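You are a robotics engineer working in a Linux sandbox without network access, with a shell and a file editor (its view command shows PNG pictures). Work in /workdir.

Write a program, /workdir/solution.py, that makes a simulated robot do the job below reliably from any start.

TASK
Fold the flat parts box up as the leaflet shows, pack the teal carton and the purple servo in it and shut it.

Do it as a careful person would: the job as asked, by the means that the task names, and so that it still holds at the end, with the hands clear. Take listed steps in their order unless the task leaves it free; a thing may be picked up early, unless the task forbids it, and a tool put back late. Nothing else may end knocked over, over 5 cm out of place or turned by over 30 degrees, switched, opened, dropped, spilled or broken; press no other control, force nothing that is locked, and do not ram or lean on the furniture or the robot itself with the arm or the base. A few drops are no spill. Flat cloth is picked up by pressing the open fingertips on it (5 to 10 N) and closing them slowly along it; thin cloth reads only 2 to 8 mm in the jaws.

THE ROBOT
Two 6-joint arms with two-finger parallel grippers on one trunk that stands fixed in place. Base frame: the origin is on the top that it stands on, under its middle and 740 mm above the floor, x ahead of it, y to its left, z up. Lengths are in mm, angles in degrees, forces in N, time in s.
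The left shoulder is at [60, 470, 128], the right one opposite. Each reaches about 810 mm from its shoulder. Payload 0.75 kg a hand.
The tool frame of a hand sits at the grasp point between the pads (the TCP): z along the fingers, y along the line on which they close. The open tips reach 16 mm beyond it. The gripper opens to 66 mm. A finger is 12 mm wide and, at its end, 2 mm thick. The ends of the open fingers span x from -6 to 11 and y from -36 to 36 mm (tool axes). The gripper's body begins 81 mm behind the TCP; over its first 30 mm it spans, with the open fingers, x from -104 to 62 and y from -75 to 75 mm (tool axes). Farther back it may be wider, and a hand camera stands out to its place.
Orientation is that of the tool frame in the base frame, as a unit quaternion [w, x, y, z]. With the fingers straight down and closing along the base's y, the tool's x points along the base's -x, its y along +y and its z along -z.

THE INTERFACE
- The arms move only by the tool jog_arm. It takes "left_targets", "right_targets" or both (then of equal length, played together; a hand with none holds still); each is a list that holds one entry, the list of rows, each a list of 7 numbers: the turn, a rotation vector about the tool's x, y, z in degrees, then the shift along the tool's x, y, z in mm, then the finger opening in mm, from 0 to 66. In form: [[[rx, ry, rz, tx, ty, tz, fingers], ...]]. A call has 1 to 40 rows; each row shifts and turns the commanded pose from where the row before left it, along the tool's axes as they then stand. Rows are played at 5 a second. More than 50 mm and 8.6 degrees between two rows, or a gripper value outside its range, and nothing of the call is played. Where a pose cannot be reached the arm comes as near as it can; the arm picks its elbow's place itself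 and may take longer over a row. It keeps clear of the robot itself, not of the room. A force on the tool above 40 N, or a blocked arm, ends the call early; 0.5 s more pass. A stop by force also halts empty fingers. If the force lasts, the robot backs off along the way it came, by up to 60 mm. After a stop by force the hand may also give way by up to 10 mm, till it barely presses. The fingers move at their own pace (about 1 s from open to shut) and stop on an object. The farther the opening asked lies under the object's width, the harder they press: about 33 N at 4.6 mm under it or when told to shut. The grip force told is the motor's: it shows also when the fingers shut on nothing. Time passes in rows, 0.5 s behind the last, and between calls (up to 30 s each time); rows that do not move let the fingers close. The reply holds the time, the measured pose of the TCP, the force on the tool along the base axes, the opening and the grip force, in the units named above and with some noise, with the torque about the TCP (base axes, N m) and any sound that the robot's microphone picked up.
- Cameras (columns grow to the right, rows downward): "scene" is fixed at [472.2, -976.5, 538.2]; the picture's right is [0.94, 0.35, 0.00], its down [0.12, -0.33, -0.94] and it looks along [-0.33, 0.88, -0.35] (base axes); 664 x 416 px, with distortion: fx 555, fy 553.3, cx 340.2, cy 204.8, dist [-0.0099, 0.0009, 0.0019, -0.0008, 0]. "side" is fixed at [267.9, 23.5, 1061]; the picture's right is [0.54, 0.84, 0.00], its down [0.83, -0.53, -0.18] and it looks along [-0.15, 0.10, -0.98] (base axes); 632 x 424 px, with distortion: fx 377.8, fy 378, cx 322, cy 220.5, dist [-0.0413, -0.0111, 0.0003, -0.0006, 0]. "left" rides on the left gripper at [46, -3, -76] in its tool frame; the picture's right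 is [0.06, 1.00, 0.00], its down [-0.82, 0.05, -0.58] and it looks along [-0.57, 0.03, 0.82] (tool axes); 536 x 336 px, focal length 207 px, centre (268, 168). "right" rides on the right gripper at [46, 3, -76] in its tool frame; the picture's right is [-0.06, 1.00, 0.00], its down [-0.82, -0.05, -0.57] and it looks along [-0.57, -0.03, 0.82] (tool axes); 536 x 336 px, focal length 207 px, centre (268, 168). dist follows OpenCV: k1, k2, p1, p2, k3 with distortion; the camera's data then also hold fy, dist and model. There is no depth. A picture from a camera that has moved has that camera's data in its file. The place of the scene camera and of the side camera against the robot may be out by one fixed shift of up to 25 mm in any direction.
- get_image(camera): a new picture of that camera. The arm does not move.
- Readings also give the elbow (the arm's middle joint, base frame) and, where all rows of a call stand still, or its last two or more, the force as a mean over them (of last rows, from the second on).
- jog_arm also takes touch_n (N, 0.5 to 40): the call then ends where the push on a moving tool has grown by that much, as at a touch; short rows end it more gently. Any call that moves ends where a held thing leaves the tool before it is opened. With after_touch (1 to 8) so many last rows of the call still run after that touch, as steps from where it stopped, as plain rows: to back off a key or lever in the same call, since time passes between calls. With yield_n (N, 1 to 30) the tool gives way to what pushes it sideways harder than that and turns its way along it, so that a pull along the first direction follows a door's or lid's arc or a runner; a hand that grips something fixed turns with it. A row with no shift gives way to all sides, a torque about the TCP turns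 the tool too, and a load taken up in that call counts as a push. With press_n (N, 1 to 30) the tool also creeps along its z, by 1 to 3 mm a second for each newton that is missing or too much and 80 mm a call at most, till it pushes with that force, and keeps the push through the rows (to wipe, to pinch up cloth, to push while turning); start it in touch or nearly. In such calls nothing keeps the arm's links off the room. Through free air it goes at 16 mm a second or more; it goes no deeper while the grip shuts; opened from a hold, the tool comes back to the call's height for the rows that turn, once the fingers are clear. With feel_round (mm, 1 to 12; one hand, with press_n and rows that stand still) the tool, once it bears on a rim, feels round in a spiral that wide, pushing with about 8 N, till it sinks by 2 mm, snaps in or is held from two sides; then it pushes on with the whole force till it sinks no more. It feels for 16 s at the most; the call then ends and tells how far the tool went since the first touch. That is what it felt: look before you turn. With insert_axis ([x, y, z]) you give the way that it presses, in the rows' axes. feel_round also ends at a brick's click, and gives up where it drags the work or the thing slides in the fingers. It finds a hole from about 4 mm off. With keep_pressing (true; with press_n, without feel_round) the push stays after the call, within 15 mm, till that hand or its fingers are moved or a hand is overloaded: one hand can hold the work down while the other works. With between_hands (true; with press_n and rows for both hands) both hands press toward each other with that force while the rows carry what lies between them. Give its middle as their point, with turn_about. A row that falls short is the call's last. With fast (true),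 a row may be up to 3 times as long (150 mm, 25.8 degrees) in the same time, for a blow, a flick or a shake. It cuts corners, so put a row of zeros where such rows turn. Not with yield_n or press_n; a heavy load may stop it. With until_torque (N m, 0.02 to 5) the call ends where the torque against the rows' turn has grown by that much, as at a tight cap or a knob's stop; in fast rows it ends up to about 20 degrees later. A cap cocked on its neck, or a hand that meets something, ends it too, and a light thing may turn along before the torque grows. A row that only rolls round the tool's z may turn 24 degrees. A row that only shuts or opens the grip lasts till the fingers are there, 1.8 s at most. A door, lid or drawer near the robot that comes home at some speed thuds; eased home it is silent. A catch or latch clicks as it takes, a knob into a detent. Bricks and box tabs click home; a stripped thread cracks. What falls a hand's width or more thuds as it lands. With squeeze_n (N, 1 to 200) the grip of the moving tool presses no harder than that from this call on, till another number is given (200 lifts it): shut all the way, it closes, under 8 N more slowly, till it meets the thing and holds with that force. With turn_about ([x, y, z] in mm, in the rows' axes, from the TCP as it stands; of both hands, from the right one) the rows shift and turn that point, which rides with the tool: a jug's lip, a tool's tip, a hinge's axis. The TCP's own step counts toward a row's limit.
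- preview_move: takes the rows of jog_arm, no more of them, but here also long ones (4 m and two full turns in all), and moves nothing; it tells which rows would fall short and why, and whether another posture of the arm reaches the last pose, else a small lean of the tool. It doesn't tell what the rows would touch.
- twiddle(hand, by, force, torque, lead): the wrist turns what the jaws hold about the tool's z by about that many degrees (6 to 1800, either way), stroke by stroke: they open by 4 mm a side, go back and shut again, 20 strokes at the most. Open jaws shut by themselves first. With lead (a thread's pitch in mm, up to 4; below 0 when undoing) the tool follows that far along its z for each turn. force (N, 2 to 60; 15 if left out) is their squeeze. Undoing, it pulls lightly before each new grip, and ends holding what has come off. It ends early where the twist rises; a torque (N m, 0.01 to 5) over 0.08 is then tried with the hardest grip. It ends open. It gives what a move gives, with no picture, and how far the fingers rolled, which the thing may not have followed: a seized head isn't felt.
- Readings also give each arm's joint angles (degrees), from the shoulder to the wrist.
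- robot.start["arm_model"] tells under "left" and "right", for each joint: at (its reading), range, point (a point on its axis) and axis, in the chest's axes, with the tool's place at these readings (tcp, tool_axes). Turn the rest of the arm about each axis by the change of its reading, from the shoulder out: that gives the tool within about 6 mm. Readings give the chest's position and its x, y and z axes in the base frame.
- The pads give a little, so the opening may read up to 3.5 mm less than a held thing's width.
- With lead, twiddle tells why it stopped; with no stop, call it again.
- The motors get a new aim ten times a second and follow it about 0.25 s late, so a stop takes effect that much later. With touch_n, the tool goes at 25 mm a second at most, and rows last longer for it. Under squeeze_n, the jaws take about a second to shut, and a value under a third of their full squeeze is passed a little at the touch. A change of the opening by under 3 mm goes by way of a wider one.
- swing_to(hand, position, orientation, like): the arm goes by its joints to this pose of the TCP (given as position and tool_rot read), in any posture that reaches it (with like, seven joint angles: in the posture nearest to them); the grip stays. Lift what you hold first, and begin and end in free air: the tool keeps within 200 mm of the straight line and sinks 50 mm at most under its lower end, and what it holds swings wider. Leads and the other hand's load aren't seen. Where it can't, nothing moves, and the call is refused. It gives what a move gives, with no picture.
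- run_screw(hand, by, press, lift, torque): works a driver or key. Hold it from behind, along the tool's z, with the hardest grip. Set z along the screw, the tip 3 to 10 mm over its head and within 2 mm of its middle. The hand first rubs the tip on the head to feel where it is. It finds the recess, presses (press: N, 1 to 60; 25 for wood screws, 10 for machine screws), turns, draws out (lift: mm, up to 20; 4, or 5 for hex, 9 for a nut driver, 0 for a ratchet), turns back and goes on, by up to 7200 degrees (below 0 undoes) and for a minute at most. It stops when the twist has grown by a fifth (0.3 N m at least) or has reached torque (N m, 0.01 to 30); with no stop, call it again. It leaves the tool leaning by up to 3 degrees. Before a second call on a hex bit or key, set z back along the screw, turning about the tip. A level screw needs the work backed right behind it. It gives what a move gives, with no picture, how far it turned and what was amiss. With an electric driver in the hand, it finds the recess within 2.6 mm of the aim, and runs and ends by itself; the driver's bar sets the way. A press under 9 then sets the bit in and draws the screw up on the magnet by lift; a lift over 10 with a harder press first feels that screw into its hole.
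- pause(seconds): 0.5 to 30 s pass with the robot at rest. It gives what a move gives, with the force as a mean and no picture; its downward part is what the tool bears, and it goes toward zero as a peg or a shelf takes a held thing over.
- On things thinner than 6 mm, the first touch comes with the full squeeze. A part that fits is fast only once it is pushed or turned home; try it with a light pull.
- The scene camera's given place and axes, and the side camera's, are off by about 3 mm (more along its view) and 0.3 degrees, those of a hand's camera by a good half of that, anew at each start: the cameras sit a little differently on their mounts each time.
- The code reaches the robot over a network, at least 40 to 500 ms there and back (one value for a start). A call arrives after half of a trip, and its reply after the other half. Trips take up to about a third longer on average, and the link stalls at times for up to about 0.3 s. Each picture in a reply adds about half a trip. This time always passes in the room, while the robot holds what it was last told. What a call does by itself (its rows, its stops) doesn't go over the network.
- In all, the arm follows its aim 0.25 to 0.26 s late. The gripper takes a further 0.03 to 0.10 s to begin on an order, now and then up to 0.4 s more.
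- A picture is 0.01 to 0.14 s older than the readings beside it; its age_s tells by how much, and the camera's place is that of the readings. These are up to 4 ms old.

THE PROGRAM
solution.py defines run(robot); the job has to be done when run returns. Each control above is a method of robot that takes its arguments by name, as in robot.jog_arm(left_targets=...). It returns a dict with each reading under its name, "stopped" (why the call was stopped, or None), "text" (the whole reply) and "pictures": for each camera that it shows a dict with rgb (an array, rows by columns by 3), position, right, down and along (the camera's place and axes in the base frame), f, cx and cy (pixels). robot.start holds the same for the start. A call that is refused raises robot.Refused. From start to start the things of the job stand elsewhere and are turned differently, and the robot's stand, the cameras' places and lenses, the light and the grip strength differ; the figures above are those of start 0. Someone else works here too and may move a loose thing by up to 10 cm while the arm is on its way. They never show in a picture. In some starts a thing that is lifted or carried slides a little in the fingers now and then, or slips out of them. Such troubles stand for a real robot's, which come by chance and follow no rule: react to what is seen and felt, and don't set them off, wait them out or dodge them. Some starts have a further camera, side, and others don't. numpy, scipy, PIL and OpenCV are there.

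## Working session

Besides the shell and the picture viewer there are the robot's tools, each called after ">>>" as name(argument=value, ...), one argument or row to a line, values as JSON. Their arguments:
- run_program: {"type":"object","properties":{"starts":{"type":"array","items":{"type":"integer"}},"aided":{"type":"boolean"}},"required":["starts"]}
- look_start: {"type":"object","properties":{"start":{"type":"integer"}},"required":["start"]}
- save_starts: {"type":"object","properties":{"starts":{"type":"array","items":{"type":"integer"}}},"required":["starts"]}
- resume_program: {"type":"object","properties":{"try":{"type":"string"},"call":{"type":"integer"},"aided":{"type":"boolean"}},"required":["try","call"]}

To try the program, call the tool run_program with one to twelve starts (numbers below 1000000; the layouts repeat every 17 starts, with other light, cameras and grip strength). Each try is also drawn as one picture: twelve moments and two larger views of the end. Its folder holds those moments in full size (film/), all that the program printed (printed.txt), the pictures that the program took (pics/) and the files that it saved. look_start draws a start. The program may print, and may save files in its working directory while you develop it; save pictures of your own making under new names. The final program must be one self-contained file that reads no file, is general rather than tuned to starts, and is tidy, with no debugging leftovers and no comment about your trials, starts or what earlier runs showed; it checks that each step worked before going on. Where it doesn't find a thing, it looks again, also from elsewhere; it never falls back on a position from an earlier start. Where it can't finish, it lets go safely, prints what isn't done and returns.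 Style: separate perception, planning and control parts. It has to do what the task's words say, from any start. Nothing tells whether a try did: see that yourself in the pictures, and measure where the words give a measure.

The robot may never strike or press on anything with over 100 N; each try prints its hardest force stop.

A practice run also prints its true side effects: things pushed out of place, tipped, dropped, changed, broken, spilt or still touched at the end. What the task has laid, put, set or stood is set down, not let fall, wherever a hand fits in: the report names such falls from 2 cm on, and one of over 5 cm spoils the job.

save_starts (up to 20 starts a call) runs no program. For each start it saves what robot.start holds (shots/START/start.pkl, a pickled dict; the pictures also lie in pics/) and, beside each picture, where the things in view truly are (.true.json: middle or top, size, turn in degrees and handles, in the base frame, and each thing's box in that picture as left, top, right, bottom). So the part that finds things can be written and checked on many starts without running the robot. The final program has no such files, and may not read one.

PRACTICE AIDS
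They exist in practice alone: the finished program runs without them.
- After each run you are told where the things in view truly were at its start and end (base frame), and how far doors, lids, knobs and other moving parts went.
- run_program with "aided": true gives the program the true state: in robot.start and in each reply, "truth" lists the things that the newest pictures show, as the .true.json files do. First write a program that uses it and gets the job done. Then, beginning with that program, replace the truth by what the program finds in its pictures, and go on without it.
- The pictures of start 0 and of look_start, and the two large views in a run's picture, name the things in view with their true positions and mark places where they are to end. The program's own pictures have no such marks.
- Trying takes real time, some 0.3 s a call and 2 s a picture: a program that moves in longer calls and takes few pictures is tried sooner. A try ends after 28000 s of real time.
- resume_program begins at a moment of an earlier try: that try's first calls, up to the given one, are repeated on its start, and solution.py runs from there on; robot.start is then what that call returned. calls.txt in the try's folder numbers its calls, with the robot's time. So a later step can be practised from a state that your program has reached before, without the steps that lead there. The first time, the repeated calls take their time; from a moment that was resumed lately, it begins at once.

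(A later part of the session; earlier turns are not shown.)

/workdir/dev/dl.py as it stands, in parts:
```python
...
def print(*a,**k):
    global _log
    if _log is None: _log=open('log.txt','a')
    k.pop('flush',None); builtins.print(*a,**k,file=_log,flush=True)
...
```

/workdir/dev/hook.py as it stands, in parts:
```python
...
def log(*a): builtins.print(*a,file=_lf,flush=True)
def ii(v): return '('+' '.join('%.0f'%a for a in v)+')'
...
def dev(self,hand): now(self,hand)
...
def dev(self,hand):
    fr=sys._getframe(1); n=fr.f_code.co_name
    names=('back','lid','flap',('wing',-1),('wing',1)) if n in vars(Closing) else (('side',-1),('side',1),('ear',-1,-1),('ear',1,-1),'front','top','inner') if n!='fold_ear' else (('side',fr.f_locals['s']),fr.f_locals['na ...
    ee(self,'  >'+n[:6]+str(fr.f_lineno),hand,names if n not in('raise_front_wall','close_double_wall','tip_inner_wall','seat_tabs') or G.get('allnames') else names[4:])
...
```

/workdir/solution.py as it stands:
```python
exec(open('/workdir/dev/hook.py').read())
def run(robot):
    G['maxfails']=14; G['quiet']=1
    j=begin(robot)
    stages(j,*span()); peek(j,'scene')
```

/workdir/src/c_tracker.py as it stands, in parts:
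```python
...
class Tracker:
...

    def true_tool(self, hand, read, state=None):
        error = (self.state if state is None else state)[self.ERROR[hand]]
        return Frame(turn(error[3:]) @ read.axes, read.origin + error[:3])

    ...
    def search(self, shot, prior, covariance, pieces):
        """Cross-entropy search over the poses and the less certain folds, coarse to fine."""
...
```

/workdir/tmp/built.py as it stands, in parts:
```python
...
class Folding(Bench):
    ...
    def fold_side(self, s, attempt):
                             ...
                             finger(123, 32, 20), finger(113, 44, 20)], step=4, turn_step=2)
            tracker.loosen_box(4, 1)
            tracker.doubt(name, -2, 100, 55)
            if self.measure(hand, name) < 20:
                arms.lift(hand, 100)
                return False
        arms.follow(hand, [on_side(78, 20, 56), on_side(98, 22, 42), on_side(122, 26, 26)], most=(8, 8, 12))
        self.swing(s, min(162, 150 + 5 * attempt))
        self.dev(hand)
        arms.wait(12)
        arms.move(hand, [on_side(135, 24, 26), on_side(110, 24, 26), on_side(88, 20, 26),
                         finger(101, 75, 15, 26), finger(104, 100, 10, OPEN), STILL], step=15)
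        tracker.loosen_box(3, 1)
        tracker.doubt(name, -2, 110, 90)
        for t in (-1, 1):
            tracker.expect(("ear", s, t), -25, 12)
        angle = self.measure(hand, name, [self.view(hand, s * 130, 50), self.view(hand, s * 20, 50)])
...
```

```bash
cd /workdir; cat dev/lib.py | head -60; cat dev/C; for r in runs/082*; do echo $r $(grep "==" $r/log.txt | awk '{printf "%s ", $5}'); grep "UNF\|SNAG" $r/log.txt; done
```

```text
import glob,pickle,sys,time,os
os.environ['OPENBLAS_NUM_THREADS']='1'
exec(compile(''.join(open(f).read() for f in sorted(glob.glob('/workdir/src/[a-z]_*.py'))),'/workdir/tmp/built.py','exec'))
open('/workdir/tmp/built.py','w').write(''.join(open(f).read() for f in sorted(glob.glob('/workdir/src/[a-z]_*.py'))))
np.set_printoptions(precision=1,suppress=True,linewidth=200)
TN={'front wall':'front','wall top':'top','inner wall':'inner','back wall':'back','lid':'lid','lid flap':'flap'}
for s_,w_ in((-1,'left'),(1,'right')):
    TN[w_+' side']=('side',s_); TN[w_+' lid wing']=('wing',s_); TN[w_+' front ear']=('ear',s_,-1); TN[w_+' back ear']=('ear',s_,1)
def short(n): return n if isinstance(n,str) else n[0][0]+''.join('+' if a>0 else '-' for a in n[1:])
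def truth_of(tr):
    b=None; a={}
    for t in tr or []:
        n=t['name'].replace('flat parts box','').strip()
        if n=='': b=t
        elif n in TN: a[TN[n]]=t['now']
    return b,a
def overlay(T,shot,state=None,k=2):
    st=T.state if state is None else state
    im=cv2.resize(shot.rgb[...,::-1],None,fx=k,fy=k); f=T.match(shot,st,np.arange(len(EDGES.panel)),4)
    cs,_=cv2.findContours(cv2.resize((~shot.free).astype(np.uint8),None,fx=k,fy=k),cv2.RETR_LIST,cv2.CHAIN_APPROX_SIMPLE); cv2.drawContours(im,cs,-1,(255,128,0),1)
    if f:
        o,s,v=T.peaks(f)
        for p,a,b in zip(f.pixels,s,v):
            if b: cv2.circle(im,tuple((p*k).astype(int)),3,(0,200,0) if a>.42 else(0,0,255),-1)
    return im
def sheet(ims,cols=3,W=600,name='/workdir/tmp/m.png'):
    ims=[cv2.resize(a,(W,int(W*ims[0].shape[0]/ims[0].shape[1])),interpolation=cv2.INTER_AREA) for a in ims]
    while len(ims)%cols: ims.append(ims[0]*0)
    cv2.imwrite(name,np.vstack([np.hstack(ims[i:i+cols]) for i in range(0,len(ims),cols)]))
#!/bin/bash
# compact log: dev/C RUNGLOB [from-stage]
for r in /workdir/runs/$1*; do echo "# $(basename $r)"; sed -n "/== ${2:-}/,\$p" $r/log.txt | sed 's/  */ /g; s/ [es][-+][-+]*=[-0-9]*\(\/[-0-9]*\)\?\(\[[-0-9]*\]\)\?//g' | cut -c1-${W:-150} | head -${N:-200}; done
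runs/082_start86 t0 t7 t20 t301 t346 t458 t509 t528 t593 t642
UNFINISHED the lid does not rise
runs/082_start87 t0 t7 t51 t211 t248 t315 t358 t374 t420 t470 t517 t634 t692 t735 t752 t812 t834
runs/082_start88 t0 t7 t51 t446 t495 t576 t628 t647 t705 t759 t813 t941 t1017 t1064 t1088 t1141 t1168
runs/082_start90 t0 t7 t26 t233 t271 t342 t386 t403 t459 t505 t551 t668 t724 t766 t785 t829 t851
runs/082_start91 t0 t7 t50 t372 t411 t482 t525 t542 t666 t711 t757 t869 t926 t966 t986 t1016 t1039
runs/082_start92 t0 t7 t44 t268 t307 t372 t415 t432 t484 t528 t574 t694 t748 t788 t808 t837 t858
runs/082_start94 t0 t7 t56 t304 t343 t415 t460 t478 t524 t572 t619 t964 t1025
  SNAG the left hand could not get to its place
runs/082_start95 t0 t7 t49 t202 t242 t312 t356 t373 t497 t541 t591 t707 t787 t829 t848 t880 t902
  SNAG the purple servo slipped out of the fingers
```

```bash
cd /workdir; cat > dev/build.py <<'E'
import glob,re,ast,sys
src=''.join(open(f).read() for f in sorted(glob.glob('/workdir/src/[a-z]_*.py')))
out=[]
for l in src.split('\n'):
    s=l.strip()
    if s.startswith(('self.dev(','log(')) or s.endswith('# dev'): continue
    out.append(l)
txt=re.sub(r'\n{4,}','\n\n\n','\n'.join(out)).rstrip()+'\n'
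ast.parse(txt)
for w in('log(','ii(','true_','self.dev','G[','truth'):
    for i,l in enumerate(txt.split('\n')):
        if re.search(r'(?<![A-Za-z_.])'+re.escape(w),l) and 'true_tool' not in l: print('LEFT',i+1,l)
open(sys.argv[1] if len(sys.argv)>1 else '/workdir/solution.py','w').write(txt)
print(len(txt.split('\n')),'lines; longest',max(map(len,txt.split('\n'))))
E
python3 dev/build.py tmp/final.py; grep -n "quality\|margins" tmp/final.py; python3 -m pyflakes tmp/final.py 2>&1 | head; head -30 tmp/final.py
```

```text
2078 lines; longest 122
314:        self.votes, self.margins = {}, {}
573:            self.margins[name] = votes.max() - max(rival, 0.0)
574:            if self.margins[name] > 4:
641:        self.quality = best[:2]
654:Sighting = namedtuple("Sighting", "place yaw quality")
716:    return max(sightings, key=lambda sighting: sighting.quality, default=None)
python3.13: No module named pyflakes
"""Fold the flat parts box, pack the teal carton and the purple servo, and shut the lid.

Parts: geometry, box model, perception, control, planning.
Lengths are in mm, angles in degrees, forces in N.
"""
from collections import namedtuple

import cv2
import numpy as np
from scipy.ndimage import gaussian_filter1d, minimum_filter1d
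from scipy.spatial.transform import Rotation

# ======================================================================================
# Geometry
# ======================================================================================

X, Y, Z = np.eye(3)
HANDS = ("left", "right")
TIP = 15.5  # from the TCP to the fingertips
OPEN = 66.0


class Unfinished(Exception):
    """A step of the job cannot be done."""


class Snag(Unfinished):
    """One attempt at a step went wrong; another may do."""
```

```bash
cd /workdir; W=170 dev/C 082_start86 tip_tray; W=170 N=120 dev/C 082_start94 raise_back
```

```text
# 082_start86
== tip_tray call 340 t593
 L46r 45/88 (157 -125 181) T(163 -129 -180) top=81/80 inner=98/100
 >rock_t1774 t611 back=-0 (-0 -77 27) F(-0 -1 7) g8/33 lean(0 -0) T(163 -133 2 -180 0)
 >rock_t1781 t620 back=78 lid=2 (1 89 162) F(0 -1 7) g9/33 lean(-0 84) T(154 -100 85 -178 80)
 L47r 41/78 (158 -27 180) T(161 -34 180) back=14/10[5] lid~3
== raise_back_wall call 362 t642
 L48l 35/64 (160 -30 179) T(161 -34 180) lid=-3/3
 holds left 22 (-1 3 26)
 flap grip -45.0 18
 >steer_1826 t666 back=14 lid=-15 flap=58 (-46 317 48) F(-3 1 1) g3/33 lean(0 18) T(162 -36 2 180 0)
 !378 stopped in row 20 (right hand): the held thing left the tool
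 holds left 22 (-0 0 26)
#381 steer_lid1827 N (-43 182 186) lag(1 -0 -1) F(-4 -5 2) g0 q(55 -21 116 8 72 57) 
 >steer_1828 t675 back=15 lid=-14 w-=0 (-43 182 186) F(-4 -5 2) g0/23 lean(-0 13) T(162 -36 1 180 0)
 >steer_1831 t684 back=15 lid=-14 w-=0 (-44 14 225) F(4 13 -6) g0/23 lean(0 -8) T(162 -37 2 180 0)
 L50r 28/63 (155 -31 182) T(162 -37 -180) back=15/47 lid=-14/1[-5]
 L51r 39/138 (155 -27 181) T(162 -37 -180) back=15/55 lid=-14/6 flap=46/2
 L52r LOST 26/163 (155 -27 181) T(162 -37 -180) back=15/55 lid=-14/6 flap~2
 L53r 29/139 (154 -26 181) T(163 -37 -180) front=90/101 back=15/63 lid=-14/6
 L54r 29/163 (153 -26 181) T(163 -38 -180) front=90/101 back=15/63 lid=-14/5
 flap grip 0 24
 >steer_1826 t717 back=15 lid=-14 flap=46 (0 171 218) F(-2 -2 5) g0/25 lean(0 22) T(163 -38 2 -180 0)
 >steer_1828 t724 back=15 lid=-14 w-=0 (1 82 179) F(1 10 -4) g0/24 lean(-0 -18) T(163 -38 2 -180 0)
 >steer_1831 t732 back=15 lid=-14 w-=0 (-1 12 221) F(3 13 -6) g0/25 lean(0 -8) T(163 -38 2 -180 0)
 L55r 14/45 (154 -25 177) T(163 -38 -180) front=90/101 back=15/47 lid=-14/-5[-3]
 L56r 42/182 (154 -26 180) T(163 -38 -180) front=90/100 back=15/48 flap=46/-1
 flap grip 0 24
 >steer_1826 t754 back=15 lid=-14 flap=46 (1 267 141) F(-2 0 3) g0/25 lean(0 25) T(163 -39 2 -180 0)
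 >steer_1828 t762 back=15 lid=-14 w-=0 (1 84 179) F(2 10 -4) g0/26 lean(-0 -17) T(163 -39 2 -180 0)
 >steer_1831 t770 back=15 lid=-14 w-=0 (-2 13 222) F(1 13 -7) g0/26 lean(0 -8) T(163 -39 2 -180 0)
 L57r 26/71 (151 -31 179) T(163 -39 -180) front=90/101 back=15/46 lid=-14/2[-3] flap~0
UNFINISHED the lid does not rise
 peek scene ('(163 -39 2 -180)', 0) inner=98 front=90 top=81 back=15 lid=-14
# 082_start94
== raise_back_wall call 353 t572
 L52l 36/69 (160 -28 179) T(156 -22 -179) lid=-1/3
 holds left 22 (0 2 27)
 flap grip 0 24
 >steer_1826 t592 back=27 lid=1 flap=32 w+=1 (0 289 116) F(-2 -1 3) g2/26 lean(0 25) T(157 -24 2 -179 0)
 >steer_1828 t600 back=15 lid=96 flap=-3 w+=1 (0 86 182) F(3 10 -2) g2/26 lean(0 -18) T(157 -25 1 -179 0)
 >steer_1831 t608 back=90 lid=28 flap=-17 w+=1 (1 16 219) F(5 22 -13) g2/26 lean(-0 -9) T(157 -25 2 -179 0)
 L54r 35/73 (167 -26 178) T(157 -25 -179) back=47/41 lid=50/52[13]
== fold_wings call 373 t619
 L55r 34/107 (163 -23 180) T(157 -25 -179) back=47/42
 >twist_1879 t637 back=47 lid=52 flap=-42 w-=127 (-63 83 145) F(-3 -12 4) g3/26 lean(-1 -5) T(160 -28 1 -177 0)
 choose [('(35 72)', '(33 57)'), ('(36 78)', '(34 65)'), ('(35 74)', '(47 53)'), ('(33 73)', '(42 58)'), ('(37 77)', '(52 46)'), ('(19 49)', '(52 52)')]
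 C56r (166 -36 181) T(160 -29 -177) back=49/52 lid=45/46 w-=68/63
 !392 stopped in row 2 (right hand): the held thing left the tool;
 holds left 22 (2 -6 28)
#395 hem_wing1893 N (-49 95 158) lag(-0 0 0) F(-1 -3 2) g13 q(66 11 87 -1 92 -99) 
 >hem_wi1896 t669 back=35 lid=68 flap=-11 w-=160 (-49 95 158) F(-1 -0 1) g16/1 lean(0 -9) T(158 -28 1 -178 0)
 choose [('(39 87)', '(43 50)'), ('(24 68)', '(47 60)'), ('(33 74)', '(56 45)'), ('(25 68)', '(53 52)'), ('(33 75)', '(62 38)'), ('(32 72)', '(58 43)')]
 C57r (166 -35 181) T(158 -28 -178) back=18/43 lid=49/50 w-=96/92
 L58r 53/132 (166 -43 183) T(158 -28 -178) back=18/40 w-=96/92
 L59r 47/157 (164 -43 182) T(158 -28 -178) back=18/40 w-~92
 >twist_1879 t699 back=18 lid=49 w+=1 (64 91 147) F(-1 -8 2) g0/20 lean(0 0) T(158 -28 2 -178 0)
 choose [('(62 134)', '(27 53)'), ('(40 98)', '(35 64)'), ('(56 141)', '(39 47)'), ('(56 142)', '(35 52)'), ('(33 100)', '(50 43)'), ('(38 97)', '(47 51)')]
 C60r (162 -42 181) T(158 -28 -178) back=18/27 lid=49/53 w+=1/81
 >hem_wi1896 t722 lid=48 flap=-14 w+=1 (50 146 139) F(-1 -7 2) g15/0 lean(0 10) T(158 -28 2 -178 0)
 choose [('(66 151)', '(15 57)'), ('(42 106)', '(22 67)'), ('(65 148)', '(19 49)'), ('(41 104)', '(28 61)'), ('(37 104)', '(38 47)'), ('(40 103)', '(33 55)')]
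 C61r (162 -41 182) T(158 -28 -178) back=10/15 lid=48/57 w+=1/80
 choose [('(90 184)', '(7 50)')]
 C62l (159 -23 181) T(157 -24 -178) back=-99/7 lid=47/50 w-=96/93 w+=1/48
 L63l 65/133 (159 -23 181) T(157 -24 -178) back~7 lid=47/50 flap=-14/-7 w-=96/93[10] w+=1/42[1]
 >survey1933 t745 lid=47 flap=-14 w-=96 w+=1 (1 -35 204) F(1 -10 -2) g66/0 lean(-0 -38) T(157 -24 2 -178 0)
 L64l 36/68 (159 -25 181) T(157 -24 -178) back=11/8 flap~-7 w+~42
 holds left 22 (1 1 27)
 L65r 74/154 (159 -25 181) T(157 -24 -178) flap=-14/-12
 flap grip 0 24
 >steer_1826 t764 back=11 lid=46 flap=8 w-=96 (-1 235 162) F(-1 -1 3) g2/26 lean(0 24) T(157 -24 2 -178 0)
 >steer_1828 t771 back=10 lid=99 flap=-2 w-=104 (-3 87 182) F(2 11 -2) g2/26 lean(0 -18) T(157 -24 2 -178 0)
 >steer_1831 t778 back=86 lid=33 flap=-19 w-=96 (-3 16 221) F(0 12 -6) g2/26 lean(0 -9) T(157 -25 2 -178 0)
 L66r 37/77 (164 -28 180) T(157 -25 -178) back=43/42 lid=54/54[19] flap=-2/0
 L67r 66/152 (162 -29 181) T(157 -25 -178) w-~92 w+=1/42
 >twist_1879 t805 back=33 lid=56 flap=-2 w+=1 (64 75 146) F(-0 -8 2) g0/20 lean(0 -6) T(157 -26 2 -178 0)
 choose [('(67 136)', '(32 56)'), ('(67 136)', '(29 60)'), ('(67 138)', '(37 49)'), ('(54 137)', '(41 58)'), ('(62 143)', '(49 44)'), ('(61 143)', '(46 48)')]
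 C68r (161 -31 180) T(157 -26 -178) back=33/37 lid=56/49 w+=1/0
 choose [('(104 204)', '(36 49)')]
 C69l (156 -20 183) T(157 -20 -178) back=-99/36 lid=55/49 w-=96/93 w+=1/0
 L70l 76/144 (154 -20 182) T(157 -20 -178) back~36 lid=55/49 w-=96/93 w+=1/2[1]
 >survey1933 t828 lid=55 flap=-2 w-=96 w+=1 (-2 -35 208) F(1 -8 -2) g66/0 lean(-0 -38) T(157 -20 2 -178 0)
 L71l 36/69 (155 -22 182) T(157 -20 -178) back=33/36 lid=55/49
 holds left 22 (0 1 28)
 L72r 83/167 (156 -25 181) T(157 -20 -178) lid~49 w+=1/6
 >twist_1879 t856 lid=54 flap=-13 w+=130 (60 102 147) F(-3 -7 3) g2/26 lean(1 4) T(154 -24 1 180 0)
 choose [('(77 152)', '(30 55)'), ('(77 152)', '(26 60)'), ('(77 152)', '(35 49)'), ('(77 153)', '(32 52)'), ('(71 150)', '(38 43)'), ('(77 154)', '(36 48)')]
 C73r (156 -28 179) T(154 -25 180) back=31/26 lid=-99/60 w+=69/68
 !493 stopped in row 2 (right hand): the held thing left the tool;
 !494 stopped in row 2 (right hand): the held thing left the tool;
#494 press_anew899 F (-7 -17 7) lag(0 0 0) F(-2 5 1) g40 q(77 27 93 3 49 80) stopped in row 2 (right hand): the held thing left the tool; the comma
 !495 stopped in row 2 (right hand): the held thing left the tool;
#495 keep_pressing886 F (-9 -16 7) lag(0 0 0) F(0 -2 -1) g40 q(77 27 93 3 48 80) stopped in row 2 (right hand): the held thing left the tool; the comma
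 holds left 22 (0 -0 24)
#496 hem_wing1893 N (57 138 140) lag(3 1 -0) F(-0 -1 0) g12 q(82 -11 116 1 73 71) 
 >hem_wi1896 t884 back=34 lid=55 flap=-0 w+=98 (57 138 140) F(-0 0 0) g12/1 lean(-1 3) T(172 -25 2 -171 0)
 choose [('(57 123)', '(26 68)'), ('(59 132)', '(21 73)'), ('(62 133)', '(33 59)'), ('(61 132)', '(28 65)'), ('(63 133)', '(38 53)'), ('(63 131)', '(35 57)')]
 C74r (173 -29 188) T(172 -25 -171) back=36/35 lid=56/57 w+=80/81
 choose [('(98 198)', '(33 56)')]
 C75l (173 -17 187) T(169 -21 -174) back=-99/33 lid=55/56 w-=96/94 w+=80/96
 L76l 70/139 (171 -17 187) T(169 -21 -174) lid=55/56 w+=80/78[1]
 >survey1933 t907 lid=55 flap=-0 w-=96 w+=80 (-1 -44 208) F(2 -9 -3) g66/0 lean(0 -42) T(169 -21 2 -174 0)
 L77l 32/65 (172 -20 187) T(169 -21 -174) back=36/33
 holds left 22 (-1 4 26)
 !523 stopped in row 2 (right hand): the held thing left the tool;
 !524 stopped in row 3 (right hand): the held thing left the tool;
#524 press_anew899 F (-8 -1 8) lag(0 0 0) F(-2 10 4) g40 q(75 29 89 4 50 78) stopped in row 3 (right hand): the held thing left the tool; the comma
 holds left 22 (-1 4 26)
#526 hem_wing1893 N (60 125 147) lag(2 1 0) F(-1 -3 3) g10 q(78 -5 109 1 79 61) 
 >hem_wi1896 t942 back=39 lid=60 flap=-0 w+=138 (60 125 147) F(0 -3 3) g10/4 lean(-1 -1) T(183 -28 1 -165 0)
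 choose [('(31 121)', '(25 59)'), ('(48 101)', '(31 70)'), ('(31 121)', '(31 51)'), ('(50 102)', '(37 63)'), ('(33 124)', '(42 47)'), ('(50 100)', '(43 55)')]
 C79r (184 -29 194) T(183 -29 -165) back=42/37 lid=59/63 w+=86/86
 choose [('(106 210)', '(39 60)')]
 C80l (182 -25 196) T(183 -28 -165) back=-99/39 lid=58/60 w-=96/92 w+=86/84
 L81l 72/140 (179 -24 195) T(183 -28 -165) back~39 lid=58/59 w-=96/92 w+=86/86[3]
 >survey1933 t964 lid=58 flap=-0 w-=96 w+=86 (-4 -40 205) F(-1 -9 -2) g66/0 lean(0 -42) T(183 -28 2 -165 0)
== pack call 538 t964
 spot teal carton ('(46 167 22)', 0.77) ['(53 169 8 -158 0)']
 spot teal carton ('(47 166 22)', 0.75) ['(53 169 8 -158 0)']
 touch 3
 L84l 28/69 (182 -26 195) T(183 -28 -165) back=42/39 w-~92
 set down (151 -32 10) (1 -7 12)
 spot teal carton ('(153 -32 15)', 0.71) ['(157 -34 11 13 0)']
 spot purple servo ('(93 271 92)', 0.49) ['(95 273 10 93 0)']
 spot purple servo ('(93 269 92)', 0.5) ['(95 273 10 93 0)']
 touch 5
 L88l 17/41 (181 -29 195) T(183 -31 -165) w-=96/92
 set down (222 -14 8) (1 -1 7)
 spot purple servo ('(223 -12 198)', 0.53) ['(225 -19 13 -160 0)']
== bend_flap call 576 t1025
#577 hover1032 F (-2 -138 132) lag(0 0 0) F(1 11 0) g66 q(78 -18 143 -77 3 85) left hand out of reach, approached as far as the arm can: row 14 (row 14: the arm can't tak
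 >back_u1973 t1037 back=41 lid=57 flap=-0 w-=96 w+=86 (3 137 48) F(6 3 3) g36/0 lean(-0 51) T(183 -31 2 -165 0)
#583 hover1032 F (-8 -129 139) lag(0 0 0) F(-2 8 0) g66 q(78 -19 144 -82 3 90) left hand out of reach, approached as far as the arm can: row 1 (row 1: the arm can't take 
 >twist_1987 t1047 back=41 lid=57 flap=-0 w-=96 w+=86 (-0 99 212) F(0 -15 -4) g66/0 lean(-0 -36) T(183 -31 2 -165 0)
 >twist_1989 t1049 back=37 lid=68 flap=21 w-=96 w+=86 (-1 92 191) F(0 18 4) g2/26 lean(-0 -36) T(184 -32 2 -165 0)
 >twist_1991 t1052 back=33 lid=73 flap=102 w-=96 w+=86 (-5 84 176) F(-1 -10 8) g2/26 lean(1 -63) T(185 -33 2 -167 0)
#597 twist_flap1998 F (-3 -118 191) lag(0 0 0) F(0 10 1) g66 q(76 -24 138 -161 -8 176) left hand out of reach, approached as far as the arm can: row 11 (row 11: joint 6 a
#598 twist_flap1998 F (-3 -126 191) lag(0 0 0) F(1 9 -0) g66 q(76 -26 139 -164 -8 175) left hand out of reach, approached as far as the arm can: row 1 (row 1: joint 6 at 
 SNAG the left hand could not get to its place
#599 lift842 F (-3 -130 213) lag(0 0 0) F(1 2 -8) g66 q(75 -28 136 -164 -15 175) left hand out of reach, approached as far as the arm can: row 2 (row 2: joint 6 at its en
#600 hover1032 F (-5 -129 231) lag(0 0 0) F(1 1 -8) g66 q(74 -30 133 -166 -19 176) left hand out of reach, approached as far as the arm can: row 2 (row 2: joint 6 at its 
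#601 hover1032 F (-6 -128 235) lag(0 0 0) F(1 -4 -6) g66 q(74 -30 132 -164 -19 176) left hand out of reach, approached as far as the arm can: row 1 (row 1: joint 6 at its
```

```bash
cd /workdir; grep -c "held thing" runs/07[4-9]*/log.txt runs/08*/log.txt | grep -v ":0"; grep -H "hem_wi" runs/07[7-9]*/log.txt runs/082*/log.txt | cut -c6-170 | sed 's/.log.txt: *//'
```

```text
runs/078_start77/log.txt:2
runs/079_start82/log.txt:4
runs/082_start86/log.txt:1
runs/082_start87/log.txt:8
runs/082_start88/log.txt:2
runs/082_start90/log.txt:6
runs/082_start91/log.txt:5
runs/082_start92/log.txt:1
runs/082_start94/log.txt:9
runs/082_start95/log.txt:2
079_start82>hem_wi1876 t601 lid=46 flap=-3 w-=132 (-63 127 154) F(-3 4 -0) g40 lean(0 4) T(161 24 1 1 0)
079_start82#334 hem_wing1877 N (-61 128 154) lag(-1 0 0) F(-0 -1 0) g12 q(82 -9 112 4 74 -99) 
079_start82>hem_wi1878 t610 lid=50 flap=-4 w-=164 (-61 128 154) F(-0 -1 0) g12 lean(1 4) T(161 22 1 1 0)
079_start82>hem_wi1876 t654 lid=39 flap=-0 w+=115 (66 147 147) F(13 -9 -1) g40 lean(-0 10) T(157 28 2 3 0)
079_start82#361 hem_wing1877 N (68 152 148) lag(1 1 0) F(1 0 2) g13 q(55 -6 110 8 70 54) 
079_start82>hem_wi1878 t661 lid=40 flap=-5 w+=126 (68 152 148) F(1 0 2) g13 lean(-0 10) T(156 26 1 4 0)
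082_start87>hem_wi1896 t559 lid=67 flap=-9 w-=162 (-47 108 146) F(-7 -9 3) g15/2 lean(-1 -6) T(155 -32 1 176 0)
082_start87>hem_wi1896 t611 lid=54 flap=-2 w+=159 (47 120 147) F(1 -5 0) g14/3 lean(-1 -0) T(155 -33 1 175 0)
082_start88>hem_wi1896 t860 lid=50 flap=-11 w-=163 (-46 111 155) F(-6 -10 0) g15/2 lean(0 -1) T(159 -30 1 178 0)
082_start88>hem_wi1896 t916 lid=48 flap=-3 w+=161 (47 119 153) F(-0 -7 1) g14/2 lean(0 -0) T(160 -32 2 178 0)
082_start90>hem_wi1896 t595 lid=52 flap=-1 w-=166 (-45 104 158) F(-1 -5 0) g14/2 lean(0 -3) T(152 23 1 3 0)
082_start90>hem_wi1896 t645 lid=57 flap=-7 w+=164 (48 108 153) F(7 -10 1) g15/2 lean(0 -3) T(151 25 1 3 0)
082_start91>hem_wi1896 t799 lid=66 flap=-1 w-=166 (-45 103 150) F(-0 -13 4) g13/2 lean(0 -7) T(162 34 1 2 0)
082_start91#543 hem_wing1895 N (49 121 150) lag(-0 -0 0) F(1 -1 2) g15 q(64 -4 107 2 73 -104) 
082_start91>hem_wi1896 t848 lid=61 flap=-4 w+=164 (49 121 150) F(1 -1 2) g15/2 lean(-0 2) T(163 33 1 1 0)
082_start92#389 hem_wing1893 N (-51 108 157) lag(-0 -1 0) F(0 1 2) g14 q(64 3 97 3 82 -98) 
082_start92>hem_wi1896 t620 lid=49 flap=2 w-=159 (-51 108 157) F(4 8 -1) g18/2 lean(1 -3) T(161 -28 1 -180 0)
082_start92>hem_wi1896 t671 lid=52 flap=1 w+=161 (45 114 151) F(-1 -10 1) g18/2 lean(-0 -3) T(161 -29 2 -180 0)
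082_start94#395 hem_wing1893 N (-49 95 158) lag(-0 0 0) F(-1 -3 2) g13 q(66 11 87 -1 92 -99) 
082_start94>hem_wi1896 t669 back=35 lid=68 flap=-11 w-=160 (-49 95 158) F(-1 -0 1) g16/1 lean(0 -9) T(158 -28 1 -178 0)
082_start94>hem_wi1896 t722 lid=48 flap=-14 w+=1 (50 146 139) F(-1 -7 2) g15/0 lean(0 10) T(158 -28 2 -178 0)
082_start94#496 hem_wing1893 N (57 138 140) lag(3 1 -0) F(-0 -1 0) g12 q(82 -11 116 1 73 71) 
082_start94>hem_wi1896 t884 back=34 lid=55 flap=-0 w+=98 (57 138 140) F(-0 0 0) g12/1 lean(-1 3) T(172 -25 2 -171 0)
082_start94#526 hem_wing1893 N (60 125 147) lag(2 1 0) F(-1 -3 3) g10 q(78 -5 109 1 79 61) 
082_start94>hem_wi1896 t942 back=39 lid=60 flap=-0 w+=138 (60 125 147) F(0 -3 3) g10/4 lean(-1 -1) T(183 -28 1 -165 0)
082_start95>hem_wi1896 t633 lid=48 flap=3 w-=167 (-46 108 161) F(-4 -7 -1) g13/3 lean(0 -2) T(164 -40 2 -178 0)
082_start95>hem_wi1896 t684 lid=48 flap=3 w+=162 (47 126 151) F(0 -7 0) g16/2 lean(-0 2) T(163 -41 2 -179 0)
```

```bash
cd /workdir; cat src/r_fold.py
```

```text
HOLD = vec(4, -68, 0)  # where the far hand holds the floor down


class Folding(Bench):
    """Sides, ears and front wall: the steps that make a tray of the blank. Creases spring
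    back, so each is bent well past its place."""

    def hold_front(self):
        """Bring the blank to the work place and hold its floor down with the far hand."""
        arms, station = self.arms, self.station(145, 188)
        if self.far in arms.pressing:
            arms.lift(self.near)
            if self.is_off_its_spot():
                self.release_front()
        if self.far not in arms.pressing:
            self.slide_box(station, HOLD)
            self.park(self.near)
            self.hold(self.far, *HOLD[:2], self.axes(self.far, 0, -28), opening=46, newtons=7)
        self.square(station)
        self.drag(self.far, station, tolerance=18)
        arms.keep_pressing(self.far, 25, 0)

    def release_front(self):
        """Lift the far hand, righting it on the way so that its wrist stays bent."""
        self.arms.lift(self.far, 40)
        self.tracker.loosen_box(10, 2)
        self.arms.move(self.far, [self.at((0, -95, 85), self.axes(self.far, 0, -18), 46),
                                  self.view(self.far, 0, -170, 115, -14)(), STILL], step=25, free=True)

    def is_off_its_spot(self):
        return norm((self.tip(self.far) - HOLD)[:2]) > 20

    def hold_has_slipped(self):
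        station = self.station(145, 188)
        return (self.far not in self.arms.pressing or self.is_off_its_spot() or abs(self.askew(station)) > 9
                or norm((station.origin - self.tracker.box().origin)[:2]) > 40)

    def pick_up_edge(self, beside, inward):
        """Give a flat panel a first bend: a fingertip on the table bears against its edge
        and rises slowly, so that the pad takes it along. Tells how high it got."""
        hand, arms, bearing = self.near, self.arms, 18
        inward = self.tracker.box().axes @ inward
        arms.settle(hand, beside)
        arms.press(hand, 4, [STILL] * 8)
        table, away = arms.tool(hand).origin[2], arms.shifted(hand, Z * 30 - inward * 2)
        arms.move(hand, [arms.shifted(hand, Z * 2), arms.shifted(hand, inward * (bearing + 14) + Z * 2), STILL], step=4)
        reached, lag = 0.0, bearing
        for _ in range(24):
            push = np.clip(0.7 + 0.4 * (bearing - lag), 0.7, 2.5)
            arms.move(hand, [arms.shifted(hand, inward * push + Z * 3)], step=2)
            lag = (arms.goal(hand).origin - arms.tool(hand).origin) @ inward
            if lag < bearing / 4:
                break
            reached = arms.tool(hand).origin[2] - table
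            if reached > 27:
                arms.wait(1)
                break
        arms.move(hand, [away, STILL], step=15, free=True)
        self.tracker.loosen_box(7, 2)
        return reached

    def swing(self, s, peak):
        """Push a side on round its crease. The pad sticks to the card, so each short step
        sets out from where the fingertip really is."""
        hand, arms = self.near, self.arms

        def polar():
            x, _, z = self.tip(hand, s * X) - (s * SIDE_X, 0, BOARD / 2)
            return np.hypot(x, z), heading((s * x, z)) % 360

        def onward(angle):
            return self.tracker.box().axes @ (Z * cos(angle) - s * X * sin(angle))

        for _ in range(10):
            (radius, angle), push = polar(), norm(arms.force(hand))
            if angle > peak - 2 or push > 35:
                break
            step = min(radius * np.radians(peak - angle), np.interp(push, (18, 32), (8, 3)))
            lead = np.clip((arms.goal(hand).origin - arms.tool(hand).origin) @ onward(angle), 0, 22)
            goal = arms.tool(hand).origin + arms.eased(hand, onward(angle + 5)) * (lead + step)
            if not arms.move(hand, [Pose(Frame(arms.goal(hand).axes, goal))], step=5):
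                break
        log('   swung', ii(polar()), ii(arms.force(hand)))

    def fold_side(self, s, attempt):
        hand, arms, tracker, name = self.near, self.arms, self.tracker, ("side", s)
        waiting = self.view(hand, s * 110, 50)

        def finger(x, z, lean=7, opening=OPEN, lean_y=0):
            return self.at((s * x, -30, z), self.axes(hand, s * lean, lean_y), opening, s * X)

        def on_side(angle, lean, opening):
            x, z = SIDE_X + 46 * cos(angle) + 1.5 * sin(angle), 1.5 + 46 * sin(angle)
            return finger(x, z, lean, opening, np.interp(angle, (70, 120), (0, 16)))

        def come_beside():
            if self.hold_has_slipped():
                self.hold_front()
            arms.travel(hand, waiting(), height=100)
            self.hover(hand, lambda: finger(SIDE_EDGE + 6, 30), height=100)

        if tracker.angle(name) > 35:
            self.hover(hand, lambda: finger(SIDE_EDGE - 14, 90, 12), height=100)
            arms.settle(hand, finger(SIDE_EDGE - 14, 34, 20), tolerance=4)
        else:
            come_beside()
            for _ in range(5):
                if tracker.angle(name) >= 6.5:
                    break
                if self.hold_has_slipped():
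                    come_beside()
                reached = self.pick_up_edge(finger(SIDE_EDGE + 6, 7), -s * X)
                tracker.expect(name, max(0.0, 0.9 * reached - 15), 1.5)
                self.look(hand)
            arms.move(hand, [finger(SIDE_EDGE + 6, 1), finger(137, 3, 12), finger(130, 16, 16),
                             finger(123, 32, 20), finger(113, 44, 20)], step=4, turn_step=2)
            tracker.loosen_box(4, 1)
            tracker.doubt(name, -2, 100, 55)
            if self.measure(hand, name) < 20:
                arms.lift(hand, 100)
                return False
        arms.follow(hand, [on_side(78, 20, 56), on_side(98, 22, 42), on_side(122, 26, 26)], most=(8, 8, 12))
        self.swing(s, min(162, 150 + 5 * attempt))
        self.dev(hand)
        arms.wait(12)
        arms.move(hand, [on_side(135, 24, 26), on_side(110, 24, 26), on_side(88, 20, 26),
                         finger(101, 75, 15, 26), finger(104, 100, 10, OPEN), STILL], step=15)
        tracker.loosen_box(3, 1)
        tracker.doubt(name, -2, 110, 90)
        for t in (-1, 1):
            tracker.expect(("ear", s, t), -25, 12)
        angle = self.measure(hand, name, [self.view(hand, s * 130, 50), self.view(hand, s * 20, 50)])
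        for t in (-1, 1):
            tracker.doubt(("ear", s, t), -55, 5, np.interp(angle, (78, 88, 96), (0, -15, -45)))
        arms.travel(hand, waiting(), height=100)
        self.look(hand)
        return angle > 83 - attempt

    def fold_sides(self):
        self.insist(self.near, "the blank is not at the work place", lambda _: self.hold_front() or True)
        for s in (-1, 1):
            self.insist(self.near, "a side does not stand", self.fold_side, s, attempts=5)

    def behind_ear(self, s, t, angle, z=None, frame=None):
        """One fingertip behind an ear at this angle. It works low, so that the side stays up."""
        gap = 1.5 + 6 * abs(sin(angle)) + 4 * max(0, -cos(angle))
        x = 96 - 46 * sin(angle) + gap * cos(angle)
        y = EAR_Y + 46 * cos(angle) + gap * sin(angle)
        z = z or np.interp(angle, (-20, 0, 30, 60, 90, 120, 150), (16, 18, 22, 25, 25, 22, 18))
        lean_x = np.interp(angle, (-50, 20, 45, 90, 150), (12 if t > 0 else 0, 10, 10, 0, -8))
        lean_y = np.interp(angle, (0, 40, 90, 130), (-4, 5, 5, 0)) if t > 0 else -22
        roll = s * t * np.interp(angle, (60, 120), (0, 25))
        return self.at((s * x, t * y, z), self.axes(self.near if t > 0 else self.far, s * lean_x, lean_y, roll),
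                       np.interp(angle, (10, 50), (OPEN, 36)), s * X, frame)

    def fold_ear(self, s, t, attempt):
        hand, arms, tracker = self.near if t > 0 else self.far, self.arms, self.tracker
        name, peak = ("ear", s, t), (152 if t > 0 else 158) + 5 * min(attempt, 2)

        def finger(angle, z=None):
            return self.behind_ear(s, t, angle, z)

        self.hover(hand, lambda: Pose(finger(tracker.angle(name) - 20, 85).frame, OPEN), height=90)
        start = tracker.angle(name) - 20
        arms.move(hand, [finger(start, 80), finger(start, None if t > 0 else 24), STILL], step=20)
        if t < 0:
            arms.settle(hand, finger(start), tolerance=4)
        if not arms.is_near(hand, finger(start).frame, 18):
            raise Snag("the finger does not get behind the ear")
        arms.move(hand, [finger(a) for a in np.arange(start, peak, 10)] + [finger(peak)] + [STILL] * 10, step=10)
        self.dev(hand)
        arms.move(hand, [finger(a) for a in (130, 110, 90, 70)]
                  + [finger(70, 70), Pose(finger(70, 100).frame, OPEN), STILL], step=20)
        tracker.loosen_box(3, 1)
        tracker.expect(("side", s), tracker.angle(("side", s)) - 2, 4)
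        tracker.doubt(name, -2, 120, 80)
        lean = min(0, 22 * t)
        return self.measure(hand, name, [self.view(hand, s * 40, t * 98, 100, lean),
                                         self.view(hand, s * 90, t * 60, 100, lean)]) > 76 - 3 * attempt

    def fold_back_ears(self):
        self.drag(self.far, self.station(160, 175))
        for s in (-1, 1):
            self.insist(self.near, "a back ear is not turned in", self.fold_ear, s, 1, attempts=4)

    def fold_front_ears(self):
        hand = self.near
        self.park(hand)
        self.release_front()
        self.hold(hand, 0, 50, self.across(hand), opening=40, newtons=14)
        for s in (int(self.lane), -int(self.lane)):
            self.insist(self.far, "a front ear is not turned in", self.fold_front_ear, s, attempts=4)

    def fold_front_ear(self, s, attempt):
        """Bring the box far enough from the mast for the far hand to get behind the ear."""
        box, start = self.tracker.box(), self.tracker.angle(("ear", s, -1)) - 20
        for x in range(160, 211, 10):
            station = self.station(x, 208)
            tight = Frame(box.axes, station.origin - vec(1, self.lane, 0) * (8 + 3 * attempt))
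            if self.arms.reaches(self.far, [self.behind_ear(s, -1, start, 85, tight)]
                                 + [self.behind_ear(s, -1, start + more, None, tight) for more in (0, 15, 30)]):
                break
        log('   station', x)
        self.drag(self.near, station)
        return self.fold_ear(s, -1, attempt)

    def on_side_wall(self, z, opening, x=SIDE_X, frame=None):
        """The near hand's grip on the side that faces the mast."""
        return self.at((-self.lane * x, 30, z), self.axes(self.near, 0, 10), opening, frame=frame)

    def grip_side(self, attempt):
        hand, arms, tracker = self.near, self.arms, self.tracker

        def over(z, opening):
            return self.on_side_wall(z, opening, SIDE_X + 35 * cos(tracker.angle(("side", -self.lane))))

        arms.lift(hand, 95)
        tracker.loosen_box(8, 2)
        self.hover(hand, lambda: over(95, OPEN), height=95)
        arms.settle(hand, over(70, 54))
        arms.follow(hand, [over(24, 54)], step=15)
        arms.move(hand, [Pose(None, 0), STILL])
        self.dev(hand)
        if not 1 < arms.opening(hand) < 8 or self.tip(hand)[2] > 40:
            raise Snag("the fingers missed the side")
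        tracker.state[:3] += tracker.box().axes @ X * (self.tip(hand)[0] + self.lane * SIDE_X)
        tracker.expect(("side", -self.lane), 90, 2)
        self.grip_height = self.tip(hand)[2]
        return True

    def carry_box(self, station):
        """Move the box by its gripped side."""
        poses = [self.on_side_wall(self.grip_height + up, 0, frame=station) for up in (3, 2)]
        self.arms.follow(self.near, poses, step=15)
        self.arms.move(self.near, [self.arms.shifted(self.near, -8 * Z), STILL], step=4)
        log('   carried', ii(self.arms.force(self.near)))
        self.tracker.place_box(*station.origin[:2], heading(station.axes[:, 0]), 6, 3)

    def raise_front_wall(self, attempt):
        """The near hand lifts the box, so that a far fingertip gets under the inner wall's
        edge. That finger curls the inner wall and pushes the front wall up."""
        hand, arms, tracker = self.far, self.arms, self.tracker

        def finger(y, z, lean=26):
            return self.at((0, y, z), self.across(hand, -lean), OPEN, -Y)

        def under_wall(front, curl):
            return finger(*self.on_panel("inner", (0, 19 - INNER_EDGE, 0), front=front, top=curl / 2, inner=curl / 2)[1:])

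        self.carry_box(self.station(160, 190))
        self.hover(hand, lambda: finger(-190, 90, 10), height=90)
        self.hover(hand, lambda: finger(-INNER_EDGE - 14, 45), height=60)
        arms.settle(hand, finger(-INNER_EDGE - 14, 8), tolerance=3)
        arms.move(self.near, [arms.shifted(self.near, Z * 42), STILL], step=10)
        arms.follow(hand, [finger(4 - INNER_EDGE, 4), finger(12 + 2 * attempt - INNER_EDGE, 4)])
        arms.move(self.near, [arms.shifted(self.near, -Z * 42), STILL], step=10)
        arms.move(hand, [finger(14 - INNER_EDGE, 10), under_wall(0, 35), under_wall(3, 52), under_wall(10, 64)], step=4)
        self.dev(hand)
        arms.move(hand, [under_wall(a, 66) for a in (20, 30, 40, 50, 60, 70, 77)] + [STILL] * 10, step=6)
        self.dev(hand)
        arms.move(hand, [under_wall(70, 50), finger(-150, 100, 20), finger(-160, 130, 20), STILL], step=20)
        tracker.loosen_box(4, 2)
        tracker.expect("top", 7, 6)
        tracker.expect("inner", 3, 4)
        tracker.doubt("front", -2, 95, 45)
        return self.measure(hand, "front", [self.view(hand, 0, -150, 140, -10)]) > 30

    def fold_front(self):
        self.arms.travel(self.far, self.at((0, -190, 130), self.across(self.far, -10), OPEN))
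        self.insist(self.near, "the box cannot be taken by its side", self.grip_side)
        self.insist(self.far, "the front wall does not rise", self.raise_front_wall, attempts=4)

    def set_side(self, s, attempt):
        """Creases stick: a side that was pushed out stays up again once it is pushed back."""
        hand, arms = self.far, self.arms

        def finger(x, z, opening=50):
            return self.at((s * x, -35, z), self.axes(hand, s * 8, -20), opening, s * X)

        self.hover(hand, lambda: finger(120, 95, OPEN), height=95)
        arms.move(hand, [finger(120, 80), finger(120, 44)], step=20)
        arms.settle(hand, finger(118, 42), tolerance=4)
        arms.move(hand, [finger(81, 46), STILL, STILL, finger(116, 42), finger(120, 95, OPEN)], step=8)
        self.tracker.expect(("side", s), 89, 3)
        return True

    def advance(self):
        self.arms.travel(self.far, self.at((0, -215, 130), self.across(self.far, -20), OPEN))
        self.carry_box(self.station(160, 125))
        self.insist(self.far, "a side does not stand", self.set_side, int(self.lane))

    def astride(self, y, z, lean, opening=56):
        """The far hand's inner fingertip at this point, with the outer one behind it."""
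        return self.at((0, y, z), self.across(self.far, -lean), opening, Y)

    def on_inner_wall(self, slope):
        """Astride the double wall, with the inner wall at this angle from the front wall."""
        y, z = -76 + 37 * sin(slope), 61 - 37 * cos(slope)
        return self.astride(y, z, np.interp(slope, (35, 90, 180), (8, 16, 25)), np.interp(slope, (35, 80), (38, 52)))

    def tip_inner_wall(self):
        """Right the front wall and turn the inner wall down into the tray."""
        hand, arms, tracker = self.far, self.arms, self.tracker

        def by_edge(back, up, opening):
            _, y, z = self.on_panel("inner", (0, -INNER_EDGE - 4, 0))
            return self.astride(y - back, z + up, 30, opening)

        def behind_wall(angle):
            return self.astride(-WALL_Y - 92 * cos(angle), 92 * sin(angle), 30, 16 if angle < 65 else 50)

        def on_front(angle, out=0, up=0):
            _, y, z = self.on_panel("front", (0, -WALL_Y - 46, 0), front=angle)
            return self.at((0, y - out, z + up), self.across(hand, -30), OPEN, -Y)

        if tracker.angle("top") + tracker.angle("inner") < 70:
            self.hover(hand, lambda: by_edge(10, 30, OPEN), height=135)
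            arms.settle(hand, by_edge(18, 10, 16), tolerance=4)
            arms.follow(hand, [by_edge(16, -12, 16), by_edge(8, -26, 16)]
                        + [behind_wall(a) for a in np.linspace(min(tracker.angle("front") + 8, 70), 75, 3)]
                        + [self.on_inner_wall(slope) for slope in (190, 160, 130, 105)])
        else:
            self.hover(hand, lambda: on_front(tracker.angle("front"), 22, 60), height=135)
            arms.settle(hand, on_front(tracker.angle("front"), 18, 14), tolerance=4)
            arms.follow(hand, [on_front(tracker.angle("front"), 14, 0)]
                        + [on_front(a) for a in np.linspace(tracker.angle("front"), 90, 4)]
                        + [self.astride(-27, 66, 22, 52), self.astride(-30, 54, 15, 48)])
        self.dev(hand)
        arms.follow(hand, [self.astride(-38, 54, 15, 46)] + [self.on_inner_wall(slope) for slope in (62, 48, 36)],
                    most=(8, 10, 24))
        self.dev(hand)

    def pinch_double_wall(self, z):
        """Squeeze the two walls together. Rocking the hand lifts the tabs over the floor."""
        hand, arms = self.far, self.arms

        def pinch(lean, opening=0, gap=None):
            y = -WALL_Y - BOARD / 2 + (gap or arms.opening(hand)) / 2
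            return self.at((0, y, z), self.across(hand, -lean), opening)

        arms.move(hand, [pinch(0, gap, gap) for gap in (30, 26, 22, 18)] + [pinch(0, 0, 14), STILL])
        self.dev(hand)
        for lean in (5, 10, -3, 8, 1):
            if arms.opening(hand) < 11:
                break
            arms.move(hand, [pinch(lean), STILL], turn_step=3)
            self.dev(hand)
        return arms.opening(hand) < 11

    def close_double_wall(self):
        hand, arms = self.far, self.arms
        for z in (20, 5):
            arms.follow(hand, [self.astride(-53, z + 8, 3, 38)] + [self.astride(-53, z, 0, 38)] * 2, most=(8, 6, 30))
            self.dev(hand)
            if self.tip(hand)[2] > 40:
                return False
            if self.pinch_double_wall(self.tip(hand)[2]):
                arms.move(hand, [STILL, Pose(None, 0), STILL], squeeze_n=5)
                self.dev(hand)
                arms.relax(hand)
                arms.move(hand, [Pose(None, 30)], squeeze_n=200)
                return True
        return False

    def wall_is_shut(self, likely):
        """Look whether the double wall has stayed shut or has sprung open again."""
        tracker = self.tracker
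        tracker.loosen_box(5, 2)
        tracker.covered = [("ear", s, -1) for s in (-1, 1)]
        self.arms.travel(self.far, self.view(self.far, 0, -75, 125, -8)(), height=125)
        shut = [{"front": (90, 1), "top": (80, 1), "inner": (100, 1)}] if likely else []
        tracker.choose(self.arms.shot(self.far), shut + [{"front": (50, 5), "top": (35, 8), "inner": (68, 6)},
                                                         {"front": (50, 5), "top": (56, 6), "inner": (48, 12)}])
        return tracker.angle("front") > 80

    def seat_tabs(self):
        """Press on the wall's top until both tabs have clicked into the floor."""
        hand, arms = self.far, self.arms
        for x in (0, 22, -22):
            if arms.clicks >= 2:
                break
            self.hover(hand, self.view(hand, x, -75, 110, -8), height=110)
            arms.settle(hand, self.view(hand, x, -75, 70, -8)(), tolerance=4)
            for newtons in (8, 16, 22):
                if arms.clicks < 2:
                    arms.press(hand, newtons, [STILL] * 8, arms.downward(hand))
            self.dev(hand)
            arms.lift(hand, 130)
        return arms.clicks >= 2

    def roll_inner_wall(self, attempt):
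        self.tip_inner_wall()
        closed = self.close_double_wall()
        self.arms.move(self.far, [Pose(None, 46), STILL])
        self.arms.lift(self.far, 125, OPEN)
        return self.wall_is_shut(closed) and self.seat_tabs()

    def tuck_inner_wall(self):
        self.arms.clicks = 0
        self.insist(self.far, "the tabs of the inner wall are not home", self.roll_inner_wall, attempts=4)
```

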